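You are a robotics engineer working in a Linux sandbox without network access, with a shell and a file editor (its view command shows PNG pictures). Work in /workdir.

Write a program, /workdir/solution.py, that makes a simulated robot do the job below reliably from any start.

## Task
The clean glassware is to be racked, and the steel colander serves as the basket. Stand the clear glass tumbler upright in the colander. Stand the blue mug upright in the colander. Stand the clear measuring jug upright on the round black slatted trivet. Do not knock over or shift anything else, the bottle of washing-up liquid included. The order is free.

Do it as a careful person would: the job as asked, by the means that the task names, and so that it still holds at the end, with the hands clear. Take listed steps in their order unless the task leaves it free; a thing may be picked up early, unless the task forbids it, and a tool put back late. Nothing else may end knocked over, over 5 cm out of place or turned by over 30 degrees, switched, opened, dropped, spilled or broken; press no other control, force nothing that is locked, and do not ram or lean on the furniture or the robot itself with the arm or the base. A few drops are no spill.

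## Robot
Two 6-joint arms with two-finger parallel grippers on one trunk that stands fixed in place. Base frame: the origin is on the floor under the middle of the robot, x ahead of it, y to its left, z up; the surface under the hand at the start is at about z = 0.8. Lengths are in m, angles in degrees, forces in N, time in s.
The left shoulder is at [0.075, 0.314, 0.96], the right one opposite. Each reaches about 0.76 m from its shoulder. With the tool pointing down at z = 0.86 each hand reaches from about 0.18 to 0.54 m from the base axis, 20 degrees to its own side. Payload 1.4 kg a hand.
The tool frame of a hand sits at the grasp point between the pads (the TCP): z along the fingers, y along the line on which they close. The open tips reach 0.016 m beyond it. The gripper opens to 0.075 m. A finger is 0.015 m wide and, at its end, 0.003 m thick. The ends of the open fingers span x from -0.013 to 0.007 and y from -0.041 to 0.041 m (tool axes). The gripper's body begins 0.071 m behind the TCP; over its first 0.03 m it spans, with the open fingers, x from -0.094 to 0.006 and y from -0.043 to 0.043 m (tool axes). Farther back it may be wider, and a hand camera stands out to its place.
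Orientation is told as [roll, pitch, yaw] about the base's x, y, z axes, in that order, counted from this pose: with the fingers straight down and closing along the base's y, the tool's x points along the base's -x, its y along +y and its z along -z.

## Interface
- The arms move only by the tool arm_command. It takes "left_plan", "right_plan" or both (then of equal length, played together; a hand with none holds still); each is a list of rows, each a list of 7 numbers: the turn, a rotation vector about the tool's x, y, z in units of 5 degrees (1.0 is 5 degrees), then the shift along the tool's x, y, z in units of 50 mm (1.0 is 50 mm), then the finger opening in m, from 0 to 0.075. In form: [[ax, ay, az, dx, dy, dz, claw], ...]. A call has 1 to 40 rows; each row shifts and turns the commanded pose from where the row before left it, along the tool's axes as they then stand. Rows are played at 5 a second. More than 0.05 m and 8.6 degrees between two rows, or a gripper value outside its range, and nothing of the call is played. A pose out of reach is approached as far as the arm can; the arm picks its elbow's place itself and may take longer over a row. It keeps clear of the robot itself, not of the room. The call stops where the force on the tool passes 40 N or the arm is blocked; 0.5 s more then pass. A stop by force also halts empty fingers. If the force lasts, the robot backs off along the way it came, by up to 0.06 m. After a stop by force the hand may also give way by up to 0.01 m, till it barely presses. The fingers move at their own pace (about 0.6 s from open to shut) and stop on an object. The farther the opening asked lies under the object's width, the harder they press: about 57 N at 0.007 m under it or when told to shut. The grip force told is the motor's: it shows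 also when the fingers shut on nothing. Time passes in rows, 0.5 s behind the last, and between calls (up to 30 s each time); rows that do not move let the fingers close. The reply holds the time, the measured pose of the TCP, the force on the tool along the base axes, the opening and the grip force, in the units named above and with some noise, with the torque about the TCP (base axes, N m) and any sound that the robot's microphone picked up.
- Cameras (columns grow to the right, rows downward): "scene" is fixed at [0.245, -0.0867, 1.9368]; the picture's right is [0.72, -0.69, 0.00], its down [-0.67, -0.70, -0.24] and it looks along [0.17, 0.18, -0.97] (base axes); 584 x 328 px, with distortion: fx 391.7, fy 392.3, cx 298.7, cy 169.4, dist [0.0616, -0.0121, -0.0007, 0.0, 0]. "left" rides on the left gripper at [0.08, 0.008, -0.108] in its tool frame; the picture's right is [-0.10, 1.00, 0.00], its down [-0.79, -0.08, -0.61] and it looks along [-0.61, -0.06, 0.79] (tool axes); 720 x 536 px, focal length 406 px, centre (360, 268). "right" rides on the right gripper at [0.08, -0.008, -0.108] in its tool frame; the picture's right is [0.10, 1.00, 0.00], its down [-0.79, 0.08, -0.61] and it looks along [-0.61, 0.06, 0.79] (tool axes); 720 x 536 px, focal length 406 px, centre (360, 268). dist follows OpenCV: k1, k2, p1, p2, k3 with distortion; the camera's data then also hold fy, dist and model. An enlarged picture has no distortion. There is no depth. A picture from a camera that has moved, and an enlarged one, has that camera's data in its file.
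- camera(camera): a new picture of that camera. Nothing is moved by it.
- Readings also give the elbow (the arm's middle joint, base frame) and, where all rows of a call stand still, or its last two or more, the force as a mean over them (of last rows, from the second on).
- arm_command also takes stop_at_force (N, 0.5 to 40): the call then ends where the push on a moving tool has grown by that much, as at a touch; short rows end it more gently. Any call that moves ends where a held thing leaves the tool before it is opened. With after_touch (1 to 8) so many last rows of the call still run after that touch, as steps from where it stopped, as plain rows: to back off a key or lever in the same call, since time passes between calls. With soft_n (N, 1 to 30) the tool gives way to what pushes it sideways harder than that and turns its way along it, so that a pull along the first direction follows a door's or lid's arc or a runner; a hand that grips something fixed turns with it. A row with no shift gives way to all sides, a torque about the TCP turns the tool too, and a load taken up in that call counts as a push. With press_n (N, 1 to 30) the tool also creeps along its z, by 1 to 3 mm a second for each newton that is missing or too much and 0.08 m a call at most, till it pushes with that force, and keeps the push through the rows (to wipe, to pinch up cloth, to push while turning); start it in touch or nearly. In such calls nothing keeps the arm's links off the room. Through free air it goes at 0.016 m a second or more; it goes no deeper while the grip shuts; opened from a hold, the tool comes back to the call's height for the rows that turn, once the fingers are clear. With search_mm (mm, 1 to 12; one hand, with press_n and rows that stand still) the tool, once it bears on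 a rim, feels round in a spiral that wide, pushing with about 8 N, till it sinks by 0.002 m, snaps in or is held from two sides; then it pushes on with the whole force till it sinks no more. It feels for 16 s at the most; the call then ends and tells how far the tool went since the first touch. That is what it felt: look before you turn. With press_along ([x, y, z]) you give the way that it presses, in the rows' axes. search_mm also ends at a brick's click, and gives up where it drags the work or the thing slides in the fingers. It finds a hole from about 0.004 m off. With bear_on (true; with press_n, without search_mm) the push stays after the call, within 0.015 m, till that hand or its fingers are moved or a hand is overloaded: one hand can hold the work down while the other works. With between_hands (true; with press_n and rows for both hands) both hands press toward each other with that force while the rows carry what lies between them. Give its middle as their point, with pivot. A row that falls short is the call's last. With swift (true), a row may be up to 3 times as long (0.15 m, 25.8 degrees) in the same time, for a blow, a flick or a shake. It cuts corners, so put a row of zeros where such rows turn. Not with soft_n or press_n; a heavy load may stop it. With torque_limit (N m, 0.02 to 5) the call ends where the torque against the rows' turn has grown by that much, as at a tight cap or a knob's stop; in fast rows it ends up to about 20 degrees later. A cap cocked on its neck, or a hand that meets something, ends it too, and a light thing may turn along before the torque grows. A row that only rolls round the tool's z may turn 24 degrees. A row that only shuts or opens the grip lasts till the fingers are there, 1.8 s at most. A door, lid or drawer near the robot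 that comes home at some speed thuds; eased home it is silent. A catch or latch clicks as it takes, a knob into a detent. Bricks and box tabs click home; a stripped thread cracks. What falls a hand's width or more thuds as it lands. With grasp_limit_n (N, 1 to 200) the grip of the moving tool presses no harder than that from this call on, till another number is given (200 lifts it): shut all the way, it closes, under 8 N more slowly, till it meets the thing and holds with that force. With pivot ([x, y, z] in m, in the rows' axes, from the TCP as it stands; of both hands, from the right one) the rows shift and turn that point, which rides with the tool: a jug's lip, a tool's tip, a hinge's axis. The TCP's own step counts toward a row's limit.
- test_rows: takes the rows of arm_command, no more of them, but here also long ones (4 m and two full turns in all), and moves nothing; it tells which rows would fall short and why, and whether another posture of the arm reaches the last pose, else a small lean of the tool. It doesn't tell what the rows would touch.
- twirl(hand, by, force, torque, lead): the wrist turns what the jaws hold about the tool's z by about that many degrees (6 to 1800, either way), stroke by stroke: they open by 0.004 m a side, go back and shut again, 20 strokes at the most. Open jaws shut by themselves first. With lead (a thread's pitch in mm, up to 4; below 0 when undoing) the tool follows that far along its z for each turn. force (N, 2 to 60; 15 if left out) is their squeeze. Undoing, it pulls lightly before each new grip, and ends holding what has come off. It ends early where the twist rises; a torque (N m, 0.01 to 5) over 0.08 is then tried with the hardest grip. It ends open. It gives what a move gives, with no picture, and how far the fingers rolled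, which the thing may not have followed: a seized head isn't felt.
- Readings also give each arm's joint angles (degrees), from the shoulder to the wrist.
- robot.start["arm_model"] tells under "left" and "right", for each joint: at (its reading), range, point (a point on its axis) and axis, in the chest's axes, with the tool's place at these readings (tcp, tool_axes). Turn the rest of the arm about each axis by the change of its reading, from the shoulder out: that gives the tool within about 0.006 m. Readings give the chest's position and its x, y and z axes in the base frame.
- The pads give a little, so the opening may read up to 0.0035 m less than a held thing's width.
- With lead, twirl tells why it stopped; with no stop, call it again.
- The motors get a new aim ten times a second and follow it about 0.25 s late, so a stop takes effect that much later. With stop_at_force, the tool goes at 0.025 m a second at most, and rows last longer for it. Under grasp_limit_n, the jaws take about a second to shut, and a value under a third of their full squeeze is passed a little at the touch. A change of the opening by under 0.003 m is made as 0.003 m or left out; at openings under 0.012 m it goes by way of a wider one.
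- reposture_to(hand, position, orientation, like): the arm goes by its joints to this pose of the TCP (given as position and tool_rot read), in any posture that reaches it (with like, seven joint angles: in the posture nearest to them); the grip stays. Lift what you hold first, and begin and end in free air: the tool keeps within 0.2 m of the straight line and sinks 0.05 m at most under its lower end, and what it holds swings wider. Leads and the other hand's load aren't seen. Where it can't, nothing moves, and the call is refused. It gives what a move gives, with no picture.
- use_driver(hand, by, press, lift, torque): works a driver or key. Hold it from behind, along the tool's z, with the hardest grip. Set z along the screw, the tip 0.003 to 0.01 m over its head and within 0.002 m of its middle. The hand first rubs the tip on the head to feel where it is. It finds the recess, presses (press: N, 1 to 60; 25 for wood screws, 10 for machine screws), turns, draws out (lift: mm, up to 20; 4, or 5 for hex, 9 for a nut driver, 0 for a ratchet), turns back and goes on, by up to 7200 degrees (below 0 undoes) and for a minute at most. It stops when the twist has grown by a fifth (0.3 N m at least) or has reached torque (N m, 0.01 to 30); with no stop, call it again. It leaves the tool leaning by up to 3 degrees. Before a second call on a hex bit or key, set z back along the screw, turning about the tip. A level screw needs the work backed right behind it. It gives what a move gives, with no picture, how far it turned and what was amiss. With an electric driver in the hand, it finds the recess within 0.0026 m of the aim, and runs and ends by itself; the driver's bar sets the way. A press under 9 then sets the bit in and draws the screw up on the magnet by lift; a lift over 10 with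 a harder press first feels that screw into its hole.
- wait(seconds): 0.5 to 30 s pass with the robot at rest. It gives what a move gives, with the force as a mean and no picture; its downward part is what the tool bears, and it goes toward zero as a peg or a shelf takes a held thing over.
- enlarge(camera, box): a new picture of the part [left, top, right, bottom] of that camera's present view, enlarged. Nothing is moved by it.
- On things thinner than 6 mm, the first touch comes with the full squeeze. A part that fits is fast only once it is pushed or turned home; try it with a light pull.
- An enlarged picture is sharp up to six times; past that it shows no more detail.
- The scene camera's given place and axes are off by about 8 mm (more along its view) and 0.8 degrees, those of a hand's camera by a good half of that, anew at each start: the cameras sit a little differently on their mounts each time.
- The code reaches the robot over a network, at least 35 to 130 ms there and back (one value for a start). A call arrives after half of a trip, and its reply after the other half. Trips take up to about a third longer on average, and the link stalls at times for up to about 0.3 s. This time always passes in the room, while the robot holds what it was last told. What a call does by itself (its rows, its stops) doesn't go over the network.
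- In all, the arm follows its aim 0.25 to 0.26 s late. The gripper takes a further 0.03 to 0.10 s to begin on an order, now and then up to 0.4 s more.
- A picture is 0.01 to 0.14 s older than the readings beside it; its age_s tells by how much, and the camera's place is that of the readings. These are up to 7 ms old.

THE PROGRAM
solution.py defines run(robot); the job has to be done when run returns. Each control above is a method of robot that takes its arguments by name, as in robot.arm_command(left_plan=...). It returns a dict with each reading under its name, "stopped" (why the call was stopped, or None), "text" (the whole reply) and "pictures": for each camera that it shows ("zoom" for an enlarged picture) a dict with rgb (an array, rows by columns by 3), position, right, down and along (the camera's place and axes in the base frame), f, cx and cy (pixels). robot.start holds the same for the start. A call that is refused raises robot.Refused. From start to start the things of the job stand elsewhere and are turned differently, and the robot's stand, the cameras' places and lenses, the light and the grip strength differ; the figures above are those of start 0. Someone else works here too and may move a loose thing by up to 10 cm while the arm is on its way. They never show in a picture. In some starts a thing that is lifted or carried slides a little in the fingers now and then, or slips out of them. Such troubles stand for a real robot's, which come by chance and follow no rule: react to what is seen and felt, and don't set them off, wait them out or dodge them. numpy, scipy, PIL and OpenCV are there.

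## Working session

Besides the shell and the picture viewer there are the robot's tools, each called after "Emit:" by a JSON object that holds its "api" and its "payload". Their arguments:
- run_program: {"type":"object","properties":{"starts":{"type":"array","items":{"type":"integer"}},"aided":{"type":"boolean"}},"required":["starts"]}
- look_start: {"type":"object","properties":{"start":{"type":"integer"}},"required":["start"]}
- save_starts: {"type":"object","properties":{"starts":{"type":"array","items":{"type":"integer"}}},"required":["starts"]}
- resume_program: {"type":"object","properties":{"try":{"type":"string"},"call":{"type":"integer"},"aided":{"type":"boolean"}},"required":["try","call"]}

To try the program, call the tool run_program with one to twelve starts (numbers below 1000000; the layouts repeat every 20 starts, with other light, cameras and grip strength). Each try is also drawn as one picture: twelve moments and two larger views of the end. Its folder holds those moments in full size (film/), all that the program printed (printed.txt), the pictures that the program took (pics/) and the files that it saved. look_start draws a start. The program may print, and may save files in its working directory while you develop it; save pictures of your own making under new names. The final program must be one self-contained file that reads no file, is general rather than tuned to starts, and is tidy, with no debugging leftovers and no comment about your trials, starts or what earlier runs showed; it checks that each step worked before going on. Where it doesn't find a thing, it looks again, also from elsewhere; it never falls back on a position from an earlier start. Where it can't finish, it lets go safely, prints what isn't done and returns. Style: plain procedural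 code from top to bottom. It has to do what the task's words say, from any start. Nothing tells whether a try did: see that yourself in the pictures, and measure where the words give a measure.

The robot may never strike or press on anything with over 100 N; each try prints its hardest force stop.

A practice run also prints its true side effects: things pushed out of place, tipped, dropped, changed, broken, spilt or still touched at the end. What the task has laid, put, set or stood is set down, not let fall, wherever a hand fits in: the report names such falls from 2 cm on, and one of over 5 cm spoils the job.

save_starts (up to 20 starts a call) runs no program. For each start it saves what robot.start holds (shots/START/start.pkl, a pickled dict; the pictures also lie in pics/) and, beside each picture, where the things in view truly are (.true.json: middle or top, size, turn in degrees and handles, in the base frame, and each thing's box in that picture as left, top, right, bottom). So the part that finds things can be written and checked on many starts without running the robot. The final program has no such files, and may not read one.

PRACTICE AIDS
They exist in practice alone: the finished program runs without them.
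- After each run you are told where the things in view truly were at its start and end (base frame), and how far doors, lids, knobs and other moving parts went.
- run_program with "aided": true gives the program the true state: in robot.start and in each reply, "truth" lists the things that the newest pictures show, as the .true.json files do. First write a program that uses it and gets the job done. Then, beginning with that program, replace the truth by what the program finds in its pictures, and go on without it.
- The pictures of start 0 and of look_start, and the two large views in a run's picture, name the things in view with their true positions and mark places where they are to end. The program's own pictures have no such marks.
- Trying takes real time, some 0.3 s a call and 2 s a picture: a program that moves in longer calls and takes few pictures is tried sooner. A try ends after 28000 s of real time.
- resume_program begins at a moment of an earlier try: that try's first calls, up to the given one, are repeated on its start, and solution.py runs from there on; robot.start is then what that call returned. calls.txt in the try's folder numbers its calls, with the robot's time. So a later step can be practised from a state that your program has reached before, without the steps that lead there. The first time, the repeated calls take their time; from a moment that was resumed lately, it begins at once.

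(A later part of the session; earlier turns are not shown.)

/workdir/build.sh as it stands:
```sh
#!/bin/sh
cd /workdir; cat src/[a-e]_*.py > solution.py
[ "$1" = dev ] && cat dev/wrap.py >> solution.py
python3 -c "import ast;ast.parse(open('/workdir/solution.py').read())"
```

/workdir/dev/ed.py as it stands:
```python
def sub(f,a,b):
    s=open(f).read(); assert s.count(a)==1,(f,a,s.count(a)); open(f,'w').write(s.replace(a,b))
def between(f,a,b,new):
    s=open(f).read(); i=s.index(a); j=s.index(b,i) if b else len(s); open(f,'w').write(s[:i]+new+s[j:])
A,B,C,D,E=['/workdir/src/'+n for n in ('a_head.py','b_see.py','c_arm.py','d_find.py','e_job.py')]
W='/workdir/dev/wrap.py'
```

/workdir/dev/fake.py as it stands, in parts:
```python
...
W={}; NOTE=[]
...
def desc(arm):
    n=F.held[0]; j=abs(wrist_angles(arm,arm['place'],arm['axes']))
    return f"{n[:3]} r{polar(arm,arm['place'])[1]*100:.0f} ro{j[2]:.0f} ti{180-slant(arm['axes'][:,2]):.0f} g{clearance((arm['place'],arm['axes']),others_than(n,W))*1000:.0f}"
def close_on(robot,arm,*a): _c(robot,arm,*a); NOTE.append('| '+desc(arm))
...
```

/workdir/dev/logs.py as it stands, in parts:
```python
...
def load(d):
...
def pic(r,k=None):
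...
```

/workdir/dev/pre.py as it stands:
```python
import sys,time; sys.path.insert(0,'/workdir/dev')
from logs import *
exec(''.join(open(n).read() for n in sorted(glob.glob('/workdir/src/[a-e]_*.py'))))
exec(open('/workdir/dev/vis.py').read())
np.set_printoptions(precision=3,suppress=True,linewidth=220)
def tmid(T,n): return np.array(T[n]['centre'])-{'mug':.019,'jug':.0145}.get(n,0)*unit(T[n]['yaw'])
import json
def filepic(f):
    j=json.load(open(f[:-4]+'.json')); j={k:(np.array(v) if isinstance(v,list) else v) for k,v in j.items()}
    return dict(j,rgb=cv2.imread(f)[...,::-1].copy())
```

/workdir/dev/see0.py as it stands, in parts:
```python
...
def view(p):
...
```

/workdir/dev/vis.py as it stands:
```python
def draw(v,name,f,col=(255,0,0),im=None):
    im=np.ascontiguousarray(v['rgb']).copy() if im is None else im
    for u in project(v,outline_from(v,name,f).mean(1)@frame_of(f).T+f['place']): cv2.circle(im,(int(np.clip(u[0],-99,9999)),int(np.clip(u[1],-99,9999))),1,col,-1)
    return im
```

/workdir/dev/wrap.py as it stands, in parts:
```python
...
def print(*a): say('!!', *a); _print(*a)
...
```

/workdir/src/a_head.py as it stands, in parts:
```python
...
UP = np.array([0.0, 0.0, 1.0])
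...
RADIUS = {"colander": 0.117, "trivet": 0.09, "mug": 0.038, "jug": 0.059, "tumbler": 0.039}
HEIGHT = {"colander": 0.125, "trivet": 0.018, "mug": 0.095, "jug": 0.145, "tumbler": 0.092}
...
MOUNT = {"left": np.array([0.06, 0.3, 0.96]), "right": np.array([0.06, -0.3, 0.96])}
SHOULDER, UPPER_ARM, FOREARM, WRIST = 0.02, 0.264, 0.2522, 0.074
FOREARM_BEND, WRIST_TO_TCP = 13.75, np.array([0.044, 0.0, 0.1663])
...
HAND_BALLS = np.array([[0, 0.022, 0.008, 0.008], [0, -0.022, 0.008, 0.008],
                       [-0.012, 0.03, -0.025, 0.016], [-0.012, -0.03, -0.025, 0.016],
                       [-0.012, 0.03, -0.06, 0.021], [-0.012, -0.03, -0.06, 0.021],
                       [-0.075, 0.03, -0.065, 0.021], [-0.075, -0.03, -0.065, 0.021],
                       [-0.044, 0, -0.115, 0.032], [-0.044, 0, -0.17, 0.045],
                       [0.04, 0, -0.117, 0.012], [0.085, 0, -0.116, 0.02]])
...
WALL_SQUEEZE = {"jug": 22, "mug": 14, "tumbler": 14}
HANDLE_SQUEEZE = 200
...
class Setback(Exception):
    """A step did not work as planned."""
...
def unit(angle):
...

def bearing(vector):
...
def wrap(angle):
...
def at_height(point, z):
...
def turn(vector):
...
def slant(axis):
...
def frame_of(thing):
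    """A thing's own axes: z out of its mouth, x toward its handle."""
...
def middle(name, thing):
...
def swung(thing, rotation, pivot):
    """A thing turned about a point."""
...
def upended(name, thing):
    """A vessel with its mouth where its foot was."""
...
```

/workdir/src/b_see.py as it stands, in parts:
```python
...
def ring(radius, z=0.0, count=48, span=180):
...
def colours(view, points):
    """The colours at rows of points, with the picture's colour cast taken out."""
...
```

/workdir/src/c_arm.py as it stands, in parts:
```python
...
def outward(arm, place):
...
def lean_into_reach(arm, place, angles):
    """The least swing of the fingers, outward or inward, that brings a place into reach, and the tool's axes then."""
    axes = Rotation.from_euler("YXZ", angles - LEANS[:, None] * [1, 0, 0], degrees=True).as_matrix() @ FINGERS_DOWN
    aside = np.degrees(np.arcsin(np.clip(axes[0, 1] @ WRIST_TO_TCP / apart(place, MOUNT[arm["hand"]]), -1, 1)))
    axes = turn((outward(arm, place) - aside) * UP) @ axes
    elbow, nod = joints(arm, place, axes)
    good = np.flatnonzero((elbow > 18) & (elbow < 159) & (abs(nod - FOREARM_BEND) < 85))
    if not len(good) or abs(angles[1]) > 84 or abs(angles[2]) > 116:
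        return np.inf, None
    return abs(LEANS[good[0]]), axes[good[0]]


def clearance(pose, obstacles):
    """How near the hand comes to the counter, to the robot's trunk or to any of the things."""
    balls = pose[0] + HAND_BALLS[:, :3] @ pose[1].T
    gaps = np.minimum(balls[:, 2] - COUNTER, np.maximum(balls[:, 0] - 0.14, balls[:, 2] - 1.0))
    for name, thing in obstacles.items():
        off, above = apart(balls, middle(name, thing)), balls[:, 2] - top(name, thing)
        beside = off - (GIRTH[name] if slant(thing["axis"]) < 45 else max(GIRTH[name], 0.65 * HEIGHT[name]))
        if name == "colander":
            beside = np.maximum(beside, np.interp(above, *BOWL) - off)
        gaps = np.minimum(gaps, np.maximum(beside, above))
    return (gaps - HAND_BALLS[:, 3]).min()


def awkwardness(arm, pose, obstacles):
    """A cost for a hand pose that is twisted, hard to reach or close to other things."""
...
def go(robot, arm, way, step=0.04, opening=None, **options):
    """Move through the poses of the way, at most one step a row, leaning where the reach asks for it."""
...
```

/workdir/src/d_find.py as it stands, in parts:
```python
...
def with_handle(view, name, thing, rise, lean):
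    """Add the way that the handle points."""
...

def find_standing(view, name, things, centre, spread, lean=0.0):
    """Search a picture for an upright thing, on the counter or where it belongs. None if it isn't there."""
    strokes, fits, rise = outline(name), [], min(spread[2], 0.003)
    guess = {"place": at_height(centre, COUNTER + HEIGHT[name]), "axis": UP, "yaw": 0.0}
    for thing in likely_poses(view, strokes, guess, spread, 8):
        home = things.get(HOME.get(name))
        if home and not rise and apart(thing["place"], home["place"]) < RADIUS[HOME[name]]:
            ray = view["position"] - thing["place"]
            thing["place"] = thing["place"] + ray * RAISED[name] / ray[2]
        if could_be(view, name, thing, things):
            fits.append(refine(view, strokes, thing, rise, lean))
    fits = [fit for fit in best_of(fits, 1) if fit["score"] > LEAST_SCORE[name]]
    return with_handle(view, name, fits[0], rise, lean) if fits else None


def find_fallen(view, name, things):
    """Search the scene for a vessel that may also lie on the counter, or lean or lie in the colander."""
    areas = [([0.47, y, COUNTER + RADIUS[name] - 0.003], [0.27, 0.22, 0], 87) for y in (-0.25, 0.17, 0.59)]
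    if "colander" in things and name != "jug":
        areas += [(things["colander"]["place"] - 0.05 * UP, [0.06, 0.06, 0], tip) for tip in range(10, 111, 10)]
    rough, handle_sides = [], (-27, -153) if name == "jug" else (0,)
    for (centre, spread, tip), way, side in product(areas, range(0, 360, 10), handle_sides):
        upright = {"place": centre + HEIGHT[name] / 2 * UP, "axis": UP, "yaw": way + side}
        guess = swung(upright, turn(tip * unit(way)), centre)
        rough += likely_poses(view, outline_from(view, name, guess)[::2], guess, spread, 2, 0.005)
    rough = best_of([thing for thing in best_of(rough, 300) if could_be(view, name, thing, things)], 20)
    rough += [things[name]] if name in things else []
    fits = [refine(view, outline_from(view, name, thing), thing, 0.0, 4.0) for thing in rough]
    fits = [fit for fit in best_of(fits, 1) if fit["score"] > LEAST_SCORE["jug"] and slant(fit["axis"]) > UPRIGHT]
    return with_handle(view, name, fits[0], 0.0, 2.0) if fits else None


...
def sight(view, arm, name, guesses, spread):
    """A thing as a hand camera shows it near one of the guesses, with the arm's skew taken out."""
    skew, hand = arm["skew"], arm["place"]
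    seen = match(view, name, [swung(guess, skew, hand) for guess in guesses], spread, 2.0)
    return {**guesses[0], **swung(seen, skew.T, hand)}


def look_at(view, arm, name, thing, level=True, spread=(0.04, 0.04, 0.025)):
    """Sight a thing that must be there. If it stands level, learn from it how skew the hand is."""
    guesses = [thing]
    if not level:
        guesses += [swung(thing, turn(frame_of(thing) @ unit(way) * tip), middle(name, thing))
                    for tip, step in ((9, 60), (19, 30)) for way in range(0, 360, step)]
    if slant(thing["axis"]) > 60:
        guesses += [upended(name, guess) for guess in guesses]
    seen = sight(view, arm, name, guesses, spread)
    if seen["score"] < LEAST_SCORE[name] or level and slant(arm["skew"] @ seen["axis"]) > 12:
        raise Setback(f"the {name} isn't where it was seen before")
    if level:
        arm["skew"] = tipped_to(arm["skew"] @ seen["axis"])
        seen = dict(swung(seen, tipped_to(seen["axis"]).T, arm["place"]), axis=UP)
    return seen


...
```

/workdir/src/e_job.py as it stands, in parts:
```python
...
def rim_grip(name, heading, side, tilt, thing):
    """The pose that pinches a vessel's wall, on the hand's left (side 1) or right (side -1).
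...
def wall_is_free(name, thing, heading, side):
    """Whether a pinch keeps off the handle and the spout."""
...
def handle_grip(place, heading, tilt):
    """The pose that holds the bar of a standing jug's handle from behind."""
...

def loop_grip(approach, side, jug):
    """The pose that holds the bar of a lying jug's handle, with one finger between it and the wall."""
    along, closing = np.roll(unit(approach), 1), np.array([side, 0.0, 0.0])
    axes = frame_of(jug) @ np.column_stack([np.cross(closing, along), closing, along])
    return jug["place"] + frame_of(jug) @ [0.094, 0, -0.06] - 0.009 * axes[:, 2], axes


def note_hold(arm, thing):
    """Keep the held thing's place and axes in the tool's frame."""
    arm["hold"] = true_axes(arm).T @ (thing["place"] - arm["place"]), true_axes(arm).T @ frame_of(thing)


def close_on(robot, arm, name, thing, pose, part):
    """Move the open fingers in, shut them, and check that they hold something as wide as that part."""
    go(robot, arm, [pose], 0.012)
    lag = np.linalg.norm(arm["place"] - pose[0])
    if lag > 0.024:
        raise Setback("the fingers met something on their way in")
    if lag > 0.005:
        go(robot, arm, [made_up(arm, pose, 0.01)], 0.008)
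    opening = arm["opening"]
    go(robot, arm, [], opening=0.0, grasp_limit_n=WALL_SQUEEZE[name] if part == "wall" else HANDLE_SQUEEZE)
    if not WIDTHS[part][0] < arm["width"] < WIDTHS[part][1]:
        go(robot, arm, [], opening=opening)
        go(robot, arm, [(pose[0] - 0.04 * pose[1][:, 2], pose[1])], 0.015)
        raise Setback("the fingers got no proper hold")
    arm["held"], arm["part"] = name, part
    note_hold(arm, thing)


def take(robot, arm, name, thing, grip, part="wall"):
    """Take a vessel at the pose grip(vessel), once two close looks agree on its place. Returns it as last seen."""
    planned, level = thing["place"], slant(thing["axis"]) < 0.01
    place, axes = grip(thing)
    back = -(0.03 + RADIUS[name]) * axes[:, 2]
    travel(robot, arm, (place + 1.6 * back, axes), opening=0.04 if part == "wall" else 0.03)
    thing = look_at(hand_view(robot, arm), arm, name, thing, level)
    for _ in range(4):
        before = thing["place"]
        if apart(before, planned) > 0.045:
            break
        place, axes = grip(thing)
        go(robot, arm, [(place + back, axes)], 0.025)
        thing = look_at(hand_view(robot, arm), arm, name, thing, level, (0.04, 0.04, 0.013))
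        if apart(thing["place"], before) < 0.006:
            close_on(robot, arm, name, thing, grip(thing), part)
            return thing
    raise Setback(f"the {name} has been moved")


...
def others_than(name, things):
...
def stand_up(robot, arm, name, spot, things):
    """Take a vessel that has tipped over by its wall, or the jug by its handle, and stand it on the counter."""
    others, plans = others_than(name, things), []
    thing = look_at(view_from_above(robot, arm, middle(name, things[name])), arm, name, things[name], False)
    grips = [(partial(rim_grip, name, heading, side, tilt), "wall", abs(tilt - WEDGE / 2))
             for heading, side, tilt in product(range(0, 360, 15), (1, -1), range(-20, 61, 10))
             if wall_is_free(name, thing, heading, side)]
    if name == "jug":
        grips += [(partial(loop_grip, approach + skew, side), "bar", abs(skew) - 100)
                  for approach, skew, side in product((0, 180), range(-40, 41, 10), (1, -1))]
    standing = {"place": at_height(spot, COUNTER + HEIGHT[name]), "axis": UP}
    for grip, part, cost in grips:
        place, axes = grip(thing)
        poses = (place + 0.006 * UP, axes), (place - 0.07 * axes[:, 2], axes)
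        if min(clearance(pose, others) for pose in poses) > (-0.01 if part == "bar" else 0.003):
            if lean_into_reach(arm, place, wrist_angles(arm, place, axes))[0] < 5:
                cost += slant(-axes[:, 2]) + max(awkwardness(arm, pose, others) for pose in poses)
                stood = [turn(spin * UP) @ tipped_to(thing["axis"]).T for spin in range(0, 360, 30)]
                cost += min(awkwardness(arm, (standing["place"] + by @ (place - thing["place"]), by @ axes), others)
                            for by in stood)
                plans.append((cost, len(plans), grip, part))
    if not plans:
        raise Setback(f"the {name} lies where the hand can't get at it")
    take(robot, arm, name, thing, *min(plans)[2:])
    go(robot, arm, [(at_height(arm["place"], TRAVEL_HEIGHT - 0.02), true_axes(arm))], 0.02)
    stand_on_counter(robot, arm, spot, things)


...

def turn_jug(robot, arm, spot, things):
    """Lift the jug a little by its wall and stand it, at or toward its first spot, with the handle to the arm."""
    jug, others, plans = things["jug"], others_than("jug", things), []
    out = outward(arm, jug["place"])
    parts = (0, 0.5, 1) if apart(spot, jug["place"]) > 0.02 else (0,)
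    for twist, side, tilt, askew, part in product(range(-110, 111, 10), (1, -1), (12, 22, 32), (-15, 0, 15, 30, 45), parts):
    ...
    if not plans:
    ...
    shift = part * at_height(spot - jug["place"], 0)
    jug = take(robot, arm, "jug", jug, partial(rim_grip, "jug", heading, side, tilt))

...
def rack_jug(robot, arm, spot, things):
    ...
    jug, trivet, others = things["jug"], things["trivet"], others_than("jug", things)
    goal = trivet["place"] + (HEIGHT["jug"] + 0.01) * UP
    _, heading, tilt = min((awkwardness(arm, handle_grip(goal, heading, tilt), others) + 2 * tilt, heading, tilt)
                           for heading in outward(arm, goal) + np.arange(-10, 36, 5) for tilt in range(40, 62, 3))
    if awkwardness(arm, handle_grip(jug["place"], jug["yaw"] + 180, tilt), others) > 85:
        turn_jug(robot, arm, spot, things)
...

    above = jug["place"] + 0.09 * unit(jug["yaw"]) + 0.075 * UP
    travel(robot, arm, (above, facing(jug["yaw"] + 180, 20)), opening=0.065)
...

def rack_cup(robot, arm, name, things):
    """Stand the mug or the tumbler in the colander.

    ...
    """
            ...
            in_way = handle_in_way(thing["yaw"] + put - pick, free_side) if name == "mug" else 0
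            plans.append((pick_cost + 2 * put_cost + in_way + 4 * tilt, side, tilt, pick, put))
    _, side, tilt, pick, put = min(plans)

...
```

```bash
cd /workdir && cat > /tmp/e.py <<'EOF'
exec(open('/workdir/dev/ed.py').read())
sub(C,'''    good = np.flatnonzero((elbow > 18) & (elbow < 159) & (abs(nod - FOREARM_BEND) < 85))''','''    camera_room = np.linalg.norm(place + axes @ HAND_BALLS[-1, :3] - MOUNT[arm["hand"]], axis=1)
    good = np.flatnonzero((elbow > 18) & (elbow < 159) & (abs(nod - FOREARM_BEND) < 85) & (camera_room > 0.1))''')
sub(D,'''def find_standing(''','''def right_way_round(view, mug):
    """A lying mug, upended if need be: its mouth shows white, its underside dull."""
    frame, ray = frame_of(mug), view["position"] - middle("mug", mug)
    if abs(ray @ mug["axis"]) < HEIGHT["mug"] / 2 + 0.1 * np.linalg.norm(ray):
        return mug
    mouth_in_view = ray @ mug["axis"] > 0
    end = mug["place"] if mouth_in_view else upended("mug", mug)["place"]
    red, _, blue = colours(view, [centre + ring(0.02) @ frame.T for centre in (end, middle("mug", mug))])
    return mug if mouth_in_view == (np.median(red[0]) > 0.72 * np.median(blue[1])) else upended("mug", mug)


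def find_standing(''')
sub(D,'''    return with_handle(view, name, fits[0], 0.0, 2.0) if fits else None''','''    if fits and name == "mug":
        return with_handle(view, name, right_way_round(view, fits[0]), 0.0, 2.0)
    return fits[0] if fits else None''')
sub(D,'''    return {**guesses[0], **swung(seen''','''    if name == "mug" and slant(seen["axis"]) > 60 and not arm["held"]:
        seen = right_way_round(view, seen)
    return {**guesses[0], **swung(seen''')
sub(D,'''    if slant(thing["axis"]) > 60:
        guesses += [upended(name, guess) for guess in guesses]
''','''    if name == "tumbler" and slant(thing["axis"]) > 60:
        guesses += [upended(name, guess) for guess in guesses]
    if name == "jug" and not level:
        guesses += [swung(thing, turn(roll * thing["axis"]), thing["place"]) for roll in (-20, -10, 10, 20)]
''')
between(E,'def loop_grip(','def note_hold(','''def loop_grip(approach, twist, side, jug):
    """The pose that holds the bar of a lying jug's handle, with one finger between it and the wall."""
    along, closing = np.roll(unit(approach), 1), np.array([side, 0.0, 0.0])
    axes = frame_of(jug) @ turn(twist * UP) @ np.column_stack([np.cross(closing, along), closing, along])
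    return jug["place"] + frame_of(jug) @ [0.094, 0, -0.06] - 0.009 * axes[:, 2], axes


''')
sub(E,'''        grips += [(partial(loop_grip, approach + skew, side), "bar", abs(skew) - 100)
                  for approach, skew, side in product((0, 180), range(-40, 41, 10), (1, -1))]''','''        grips += [(partial(loop_grip, approach + lean, twist, side), "bar", abs(lean) + 2 * abs(twist) - 100)
                  for approach, lean, twist, side in product((0, 180), range(-40, 41, 10), range(-30, 31, 10), (1, -1))]''')
sub(E,'''    back = -(0.03 + RADIUS[name]) * axes[:, 2]
''','''    back = -axes[:, 2] if level or part == "bar" else 0.45 * thing["axis"] - 0.7 * axes[:, 2]
    back = back * (0.03 + RADIUS[name])
''')
sub(E,'''    opening = arm["opening"]
    go(robot, arm, [], opening=0.0, grasp_limit_n=WALL_SQUEEZE[name] if part == "wall" else HANDLE_SQUEEZE)''','''    opening, squeeze = arm["opening"], WALL_SQUEEZE[name] * (1 if slant(thing["axis"]) < 45 else 2)
    go(robot, arm, [], opening=0.0, grasp_limit_n=squeeze if part == "wall" else HANDLE_SQUEEZE)''')
sub(E,'''def rack_cup(''','''def drop_risk(pinched_side):
    """A cost for the side of a pinch. What slips falls that way: best along the counter, not over its edge."""
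    return 0.35 * abs(wrap(pinched_side - 80)) + 60 * max(0, -unit(pinched_side)[0])


def rack_cup(''')
sub(E,'''            plans.append((pick_cost + 2 * put_cost + in_way + 4 * tilt, side, tilt, pick, put))''','''            cost = pick_cost + drop_risk(pick + 90 * side) + 2 * put_cost + in_way + 4 * tilt
            plans.append((cost, side, tilt, pick, put))''')
sub('/workdir/dev/fake.py','''ro{j[2]:.0f}''','''d{bearing(arm['place']-W[n]['place']):.0f} ro{j[2]:.0f}''')
EOF
python3 /tmp/e.py && python3 dev/fake.py 0 20 | sed 's/cpu [0-9.]* //; s/ L0//g' | awk -F'|' '{print $1 "|" $(NF-2) "|" $(NF-1) "|" $NF}' | cut -c1-200; ./build.sh dev
```

```text
0 172s | jug r29 d-160 ro21 ti40 g55 > r60 d-162 ro0 ti40 g29 | mug r32 d89 ro26 ti20 g53 > r47 d66 ro2 ti20 g25 | tum r49 d104 ro4 ti20 g47 > r42 d77 ro0 ti18 g-11 L3
1 173s | jug r26 d-145 ro22 ti40 g37 > r58 d-156 ro0 ti40 g71 | mug r28 d-62 ro17 ti20 g27 > r38 d-145 ro13 ti20 g13 | tum r37 d101 ro15 ti20 g47 > r34 d86 ro2 ti18 g-11 L3
2 182s | jug r32 d-163 ro19 ti40 g71 > r59 d-146 ro21 ti40 g31 | mug r46 d-32 ro83 ti20 g3 > r54 d-144 ro5 ti20 g10 | tum r42 d99 ro15 ti20 g47 > r49 d76 ro2 ti18 g-11 L3
3 177s | jug r28 d-163 ro21 ti46 g45 > r63 d-148 ro14 ti46 g31 | mug r33 d89 ro16 ti20 g42 > r52 d69 ro8 ti20 g25 | tum r46 d95 ro4 ti20 g47 > r47 d70 ro1 ti18 g-11 L3
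4 176s | jug r34 d-169 ro0 ti52 g69 > r66 d-149 ro8 ti52 g24 | mug r34 d102 ro6 ti20 g35 > r54 d78 ro2 ti20 g25 | tum r43 d99 ro24 ti20 g47 > r48 d88 ro2 ti18 g-11 L3
5 178s | jug r33 d-159 ro18 ti49 g72 > r65 d-163 ro0 ti49 g31 | mug r42 d-1 ro83 ti20 g36 > r50 d-140 ro4 ti20 g10 | tum r46 d96 ro4 ti20 g47 > r45 d80 ro1 ti18 g-11 L3
6 170s | jug r38 d-178 ro0 ti40 g71 > r61 d-166 ro0 ti40 g42 | mug r34 d74 ro25 ti20 g53 > r51 d78 ro8 ti20 g25 | tum r55 d95 ro4 ti20 g47 > r46 d79 ro1 ti18 g-11 L3
7 134s | jug r36 d166 ro41 ti43 g64 > r62 d-148 ro10 ti43 g27 | mug r33 d101 ro26 ti20 g53 > r49 d75 ro2 ti20 g25 | tum r48 d98 ro24 ti20 g47 > r44 d86 ro1 ti18 g-11 L3
8 174s | jug r30 d-159 ro20 ti40 g71 > r60 d-147 ro15 ti40 g29 | mug r35 d-81 ro25 ti20 g27 > r51 d-139 ro4 ti20 g10 | tum r50 d100 ro4 ti20 g47 > r46 d81 ro1 ti18 g-11 L3
9 175s | jug r27 d-151 ro21 ti43 g42 > r62 d-140 ro20 ti43 g28 | mug r38 d134 ro15 ti20 g53 > r52 d70 ro2 ti20 g25 | tum r41 d97 ro5 ti20 g47 > r46 d81 ro1 ti18 g-11 L3
10 139s | jug r36 d146 ro46 ti46 g56 > r63 d-167 ro0 ti46 g36 | mug r37 d88 ro25 ti20 g53 > r52 d77 ro8 ti20 g25 | tum r50 d91 ro4 ti20 g47 > r47 d77 ro1 ti18 g-11 L3
11 172s | jug r33 d-117 ro65 ti55 g62 > r68 d-160 ro0 ti55 g72 | mug r39 d122 ro5 ti20 g53 > r49 d85 ro2 ti20 g25 | tum r53 d100 ro13 ti20 g47 > r43 d96 ro1 ti18 g-11 L3
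12 175s | jug r32 d178 ro0 ti40 g71 > r59 d-151 ro15 ti40 g22 | mug r31 d72 ro36 ti20 g53 > r52 d69 ro8 ti20 g25 | tum r45 d96 ro4 ti20 g47 > r47 d70 ro1 ti18 g-11 L3
13 135s | jug r33 d168 ro39 ti43 g57 > r62 d-148 ro10 ti43 g27 | mug r38 d59 ro64 ti20 g42 > r49 d85 ro8 ti20 g25 | tum r47 d104 ro14 ti20 g47 > r44 d86 ro1 ti18 g-11 L3
14 176s | jug r33 d-121 ro62 ti40 g71 > r60 d-147 ro15 ti40 g29 | mug r36 d18 ro84 ti20 g41 > r51 d80 ro8 ti20 g25 | tum r49 d96 ro4 ti20 g47 > r46 d81 ro1 ti18 g-11 L3
15 137s | jug r35 d178 ro11 ti40 g71 > r60 d-147 ro15 ti40 g29 | mug r31 d116 ro4 ti20 g53 > r52 d60 ro12 ti20 g25 | tum r48 d96 ro4 ti20 g47 > r46 d81 ro1 ti18 g-11 L3
16 139s | jug r31 d137 ro82 ti43 g70 > r62 d-152 ro10 ti43 g23 | mug r40 d132 ro15 ti20 g53 > r52 d70 ro2 ti20 g25 | tum r44 d95 ro4 ti20 g47 > r46 d81 ro1 ti18 g-11 L3
17 172s | jug r28 d-157 ro21 ti40 g49 > r58 d-166 ro0 ti40 g29 | mug r40 d-19 ro74 ti20 g50 > r49 d-145 ro4 ti20 g10 | tum r49 d95 ro4 ti20 g47 > r44 d75 ro1 ti18 g-11 L3
18 185s | jug r30 d-162 ro19 ti49 g65 > r63 d-139 ro24 ti49 g29 | mug r49 d2 ro83 ti20 g9 > r54 d92 ro28 ti20 g25 | tum r47 d105 ro4 ti20 g47 > r50 d73 ro2 ti18 g-11 L3
awk: cmd. line:1: (FILENAME=- FNR=20) fatal: attempt to access field -1
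```

```bash
cd /workdir && python3 dev/fake.py 0 20 2>&1 | tail -4 | cut -c1-300; python3 dev/fake.py 0.1 60 2>&1 | grep -v '^[0-9]' | sort | uniq -c
```

```text
17 172s cpu 2.6 | jug r37 d-76 ro28 ti12 g94 > r33 d-124 ro20 ti12 g94 L0 | jug r28 d-157 ro21 ti40 g49 > r58 d-166 ro0 ti40 g29 L0 | mug r40 d-19 ro74 ti20 g50 > r49 d-145 ro4 ti20 g10 L0 | tum r49 d95 ro4 ti20 g47 > r44 d75 ro1 ti18 g-11 L3
18 185s cpu 1.7 | jug r44 d0 ro100 ti12 g43 > r35 d-132 ro25 ti12 g94 L0 | jug r30 d-162 ro19 ti49 g65 > r63 d-139 ro24 ti49 g29 L0 | mug r49 d2 ro83 ti20 g9 > r54 d92 ro28 ti20 g25 L0 | tum r47 d105 ro4 ti20 g47 > r50 d73 ro2 ti18 g-11 L3
Not done: the jug is not seen standing at the trivet.
19 299s cpu 9.0 | jug r39 d-8 ro99 ti12 g94 > r29 d-138 ro21 ti12 g94 L0 | jug r31 d-118 ro0 ti12 g94 > r31 d-118 ro0 ti12 g94 L0 | jug r31 d-118 ro0 ti12 g94 > r31 d-118 ro0 ti12 g94 L0 | jug r31 d108 ro0 ti12 g79 > r31 d108 ro0 ti12 g79 L0 | jug r31 d108 ro0 ti12 g79 > r31 d108 ro0 ti12 g79 L0 | j
      7 Not done: the jug is not seen standing at the trivet.
```

```bash
cd /workdir && python3 - <<'EOF'
exec(open('/workdir/dev/pre.py').read())
S=pickle.load(open('/tmp/surveys_old.pkl','rb'))
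def un(v,u,z):
    r=np.array(v['along'])+(u[0]-v['cx'])/v['f']*np.array(v['right'])+(u[1]-v['cy'])/v['f']*np.array(v['down']); return v['position']+r*(z-v['position'][2])/r[2]
a=pic(S[13][1][0]); b=pic(S[102][1][0])
for z in (.84,.87,.9): print(z,un(a,(232+250,226+60),z),un(b,(133+250,1183-840+60),z),'|',un(a,(929+250,247+60),z),un(b,(828+250,979-840+60),z))
T={}
for f in glob.glob('shots/19/pics/*.true.json'):
    j=json.load(open(f)); j=j if isinstance(j,list) else j.get('things',j); T.update({t['name']:t for t in j})
print(T['measuring jug']['centre'],T['trivet']['centre'])
EOF
```

```text
0.84 [ 0.18  -0.442  0.84 ] [ 0.159 -0.452  0.84 ] | [0.175 0.436 0.84 ] [0.168 0.421 0.84 ]
0.87 [ 0.19  -0.429  0.87 ] [ 0.173 -0.444  0.87 ] | [0.185 0.425 0.87 ] [0.181 0.411 0.87 ]
0.9 [ 0.199 -0.416  0.9  ] [ 0.187 -0.435  0.9  ] | [0.195 0.415 0.9  ] [0.195 0.4   0.9  ]
[0.4, -0.338, 0.872] [0.72, -0.13, 0.809]
```

```bash
cd /workdir && cat > /tmp/e.py <<'EOF'
exec(open('/workdir/dev/ed.py').read())
sub(C,"np.maximum(balls[:, 0] - 0.14, balls[:, 2] - 1.0)","np.maximum(balls[:, 0] - TRUNK_FRONT, balls[:, 2] - TRUNK_TOP)")
sub(A,'''SHOULDER, UPPER_ARM''','''TRUNK_FRONT, TRUNK_TOP = 0.195, 0.885
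SHOULDER, UPPER_ARM''')
between(E,'def turn_jug(','''    jug = take(robot, arm, "jug"''','''def turn_jug(robot, arm, goals, things):
    """Lift the jug a little by its wall and stand it as one of the goals asks: cost, shift and yaw."""
    jug, others, plans = things["jug"], others_than("jug", things), []
    for (cost, shift, yaw), twist, side, tilt in product(goals, range(-110, 111, 10), (1, -1), (12, 22, 32)):
        heading, by = outward(arm, jug["place"]) + twist, wrap(yaw - jug["yaw"])
        if wall_is_free("jug", jug, heading, side) and abs(twist + by) < 111:
            stations = [(heading + done * by, jug["place"] + done * shift + 0.01 * UP) for done in (0, 0.5, 1)]
            poses = [rim_grip("jug", way, side, tilt, dict(jug, place=place)) for way, place in stations]
            cost = 0.6 * cost + max(awkwardness(arm, pose, others) for pose in poses) + 0.3 * tilt
            plans.append((cost, len(plans), heading, side, tilt, by, shift))
    if not plans:
        raise Setback("no grip turns the jug's handle toward the arm")
    heading, side, tilt, by, shift = min(plans)[2:]
''')
between(E,'''    if awkwardness(arm, handle_grip(jug["place"]''','''    above = jug["place"] + 0.09''','''    goals, to_spot = [], at_height(spot - jug["place"], 0)
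    for part, askew in product((0, 0.5, 1) if np.linalg.norm(to_spot) > 0.02 else (0,), range(-15, 61, 15)):
        place = jug["place"] + part * to_spot
        way = outward(arm, place) + askew
        goals.append((awkwardness(arm, handle_grip(place, way, tilt), others), part * to_spot, way + 180))
    handiest = min(goal[0] for goal in goals)
    if awkwardness(arm, handle_grip(jug["place"], jug["yaw"] + 180, tilt), others) > max(85, handiest + 35):
        turn_jug(robot, arm, goals, things)
        return False

''')
sub(E,'''    goal = trivet["place"] + (HEIGHT["jug"] + 0.01) * UP
    _, heading, tilt = min((awkwardness(arm, handle_grip(goal, heading, tilt), others) + 2 * tilt, heading, tilt)
                           for heading in outward(arm, goal) +''','''    racked = trivet["place"] + (HEIGHT["jug"] + 0.01) * UP
    _, heading, tilt = min((awkwardness(arm, handle_grip(racked, heading, tilt), others) + 2 * tilt, heading, tilt)
                           for heading in outward(arm, racked) +''')
EOF
python3 /tmp/e.py && python3 dev/fake.py 0 20 2>&1| sed 's/cpu [0-9.]* //; s/ L0//g; s/ d-*[0-9]*//g; s/| mug.*//' | cut -c1-200 | awk 'length>108 || /^(1|9|19) /';  python3 dev/fake.py 0.1 60 2>&1 | grep -v '^[0-9]' | sort | uniq -c; ./build.sh dev
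```

```text
1 174s | jug r39 ro64 ti12 g94 > r30 ro34 ti12 g94 | jug r26 ro0 ti40 g14 > r58 ro0 ti40 g71 
9 174s | jug r41 ro91 ti12 g43 > r33 ro7 ti12 g94 | jug r28 ro44 ti43 g23 > r62 ro20 ti43 g28 
18 210s | jug r39 ro18 ti12 g87 > r33 ro76 ti12 g61 | jug r40 ro27 ti12 g78 > r37 ro2 ti12 g94 | jug r31 ro40 ti49 g36 > r63 ro24 ti49 g29 
19 179s | jug r39 ro99 ti12 g94 > r28 ro37 ti12 g94 | jug r24 ro0 ti40 g14 > r59 ro21 ti40 g31 
```

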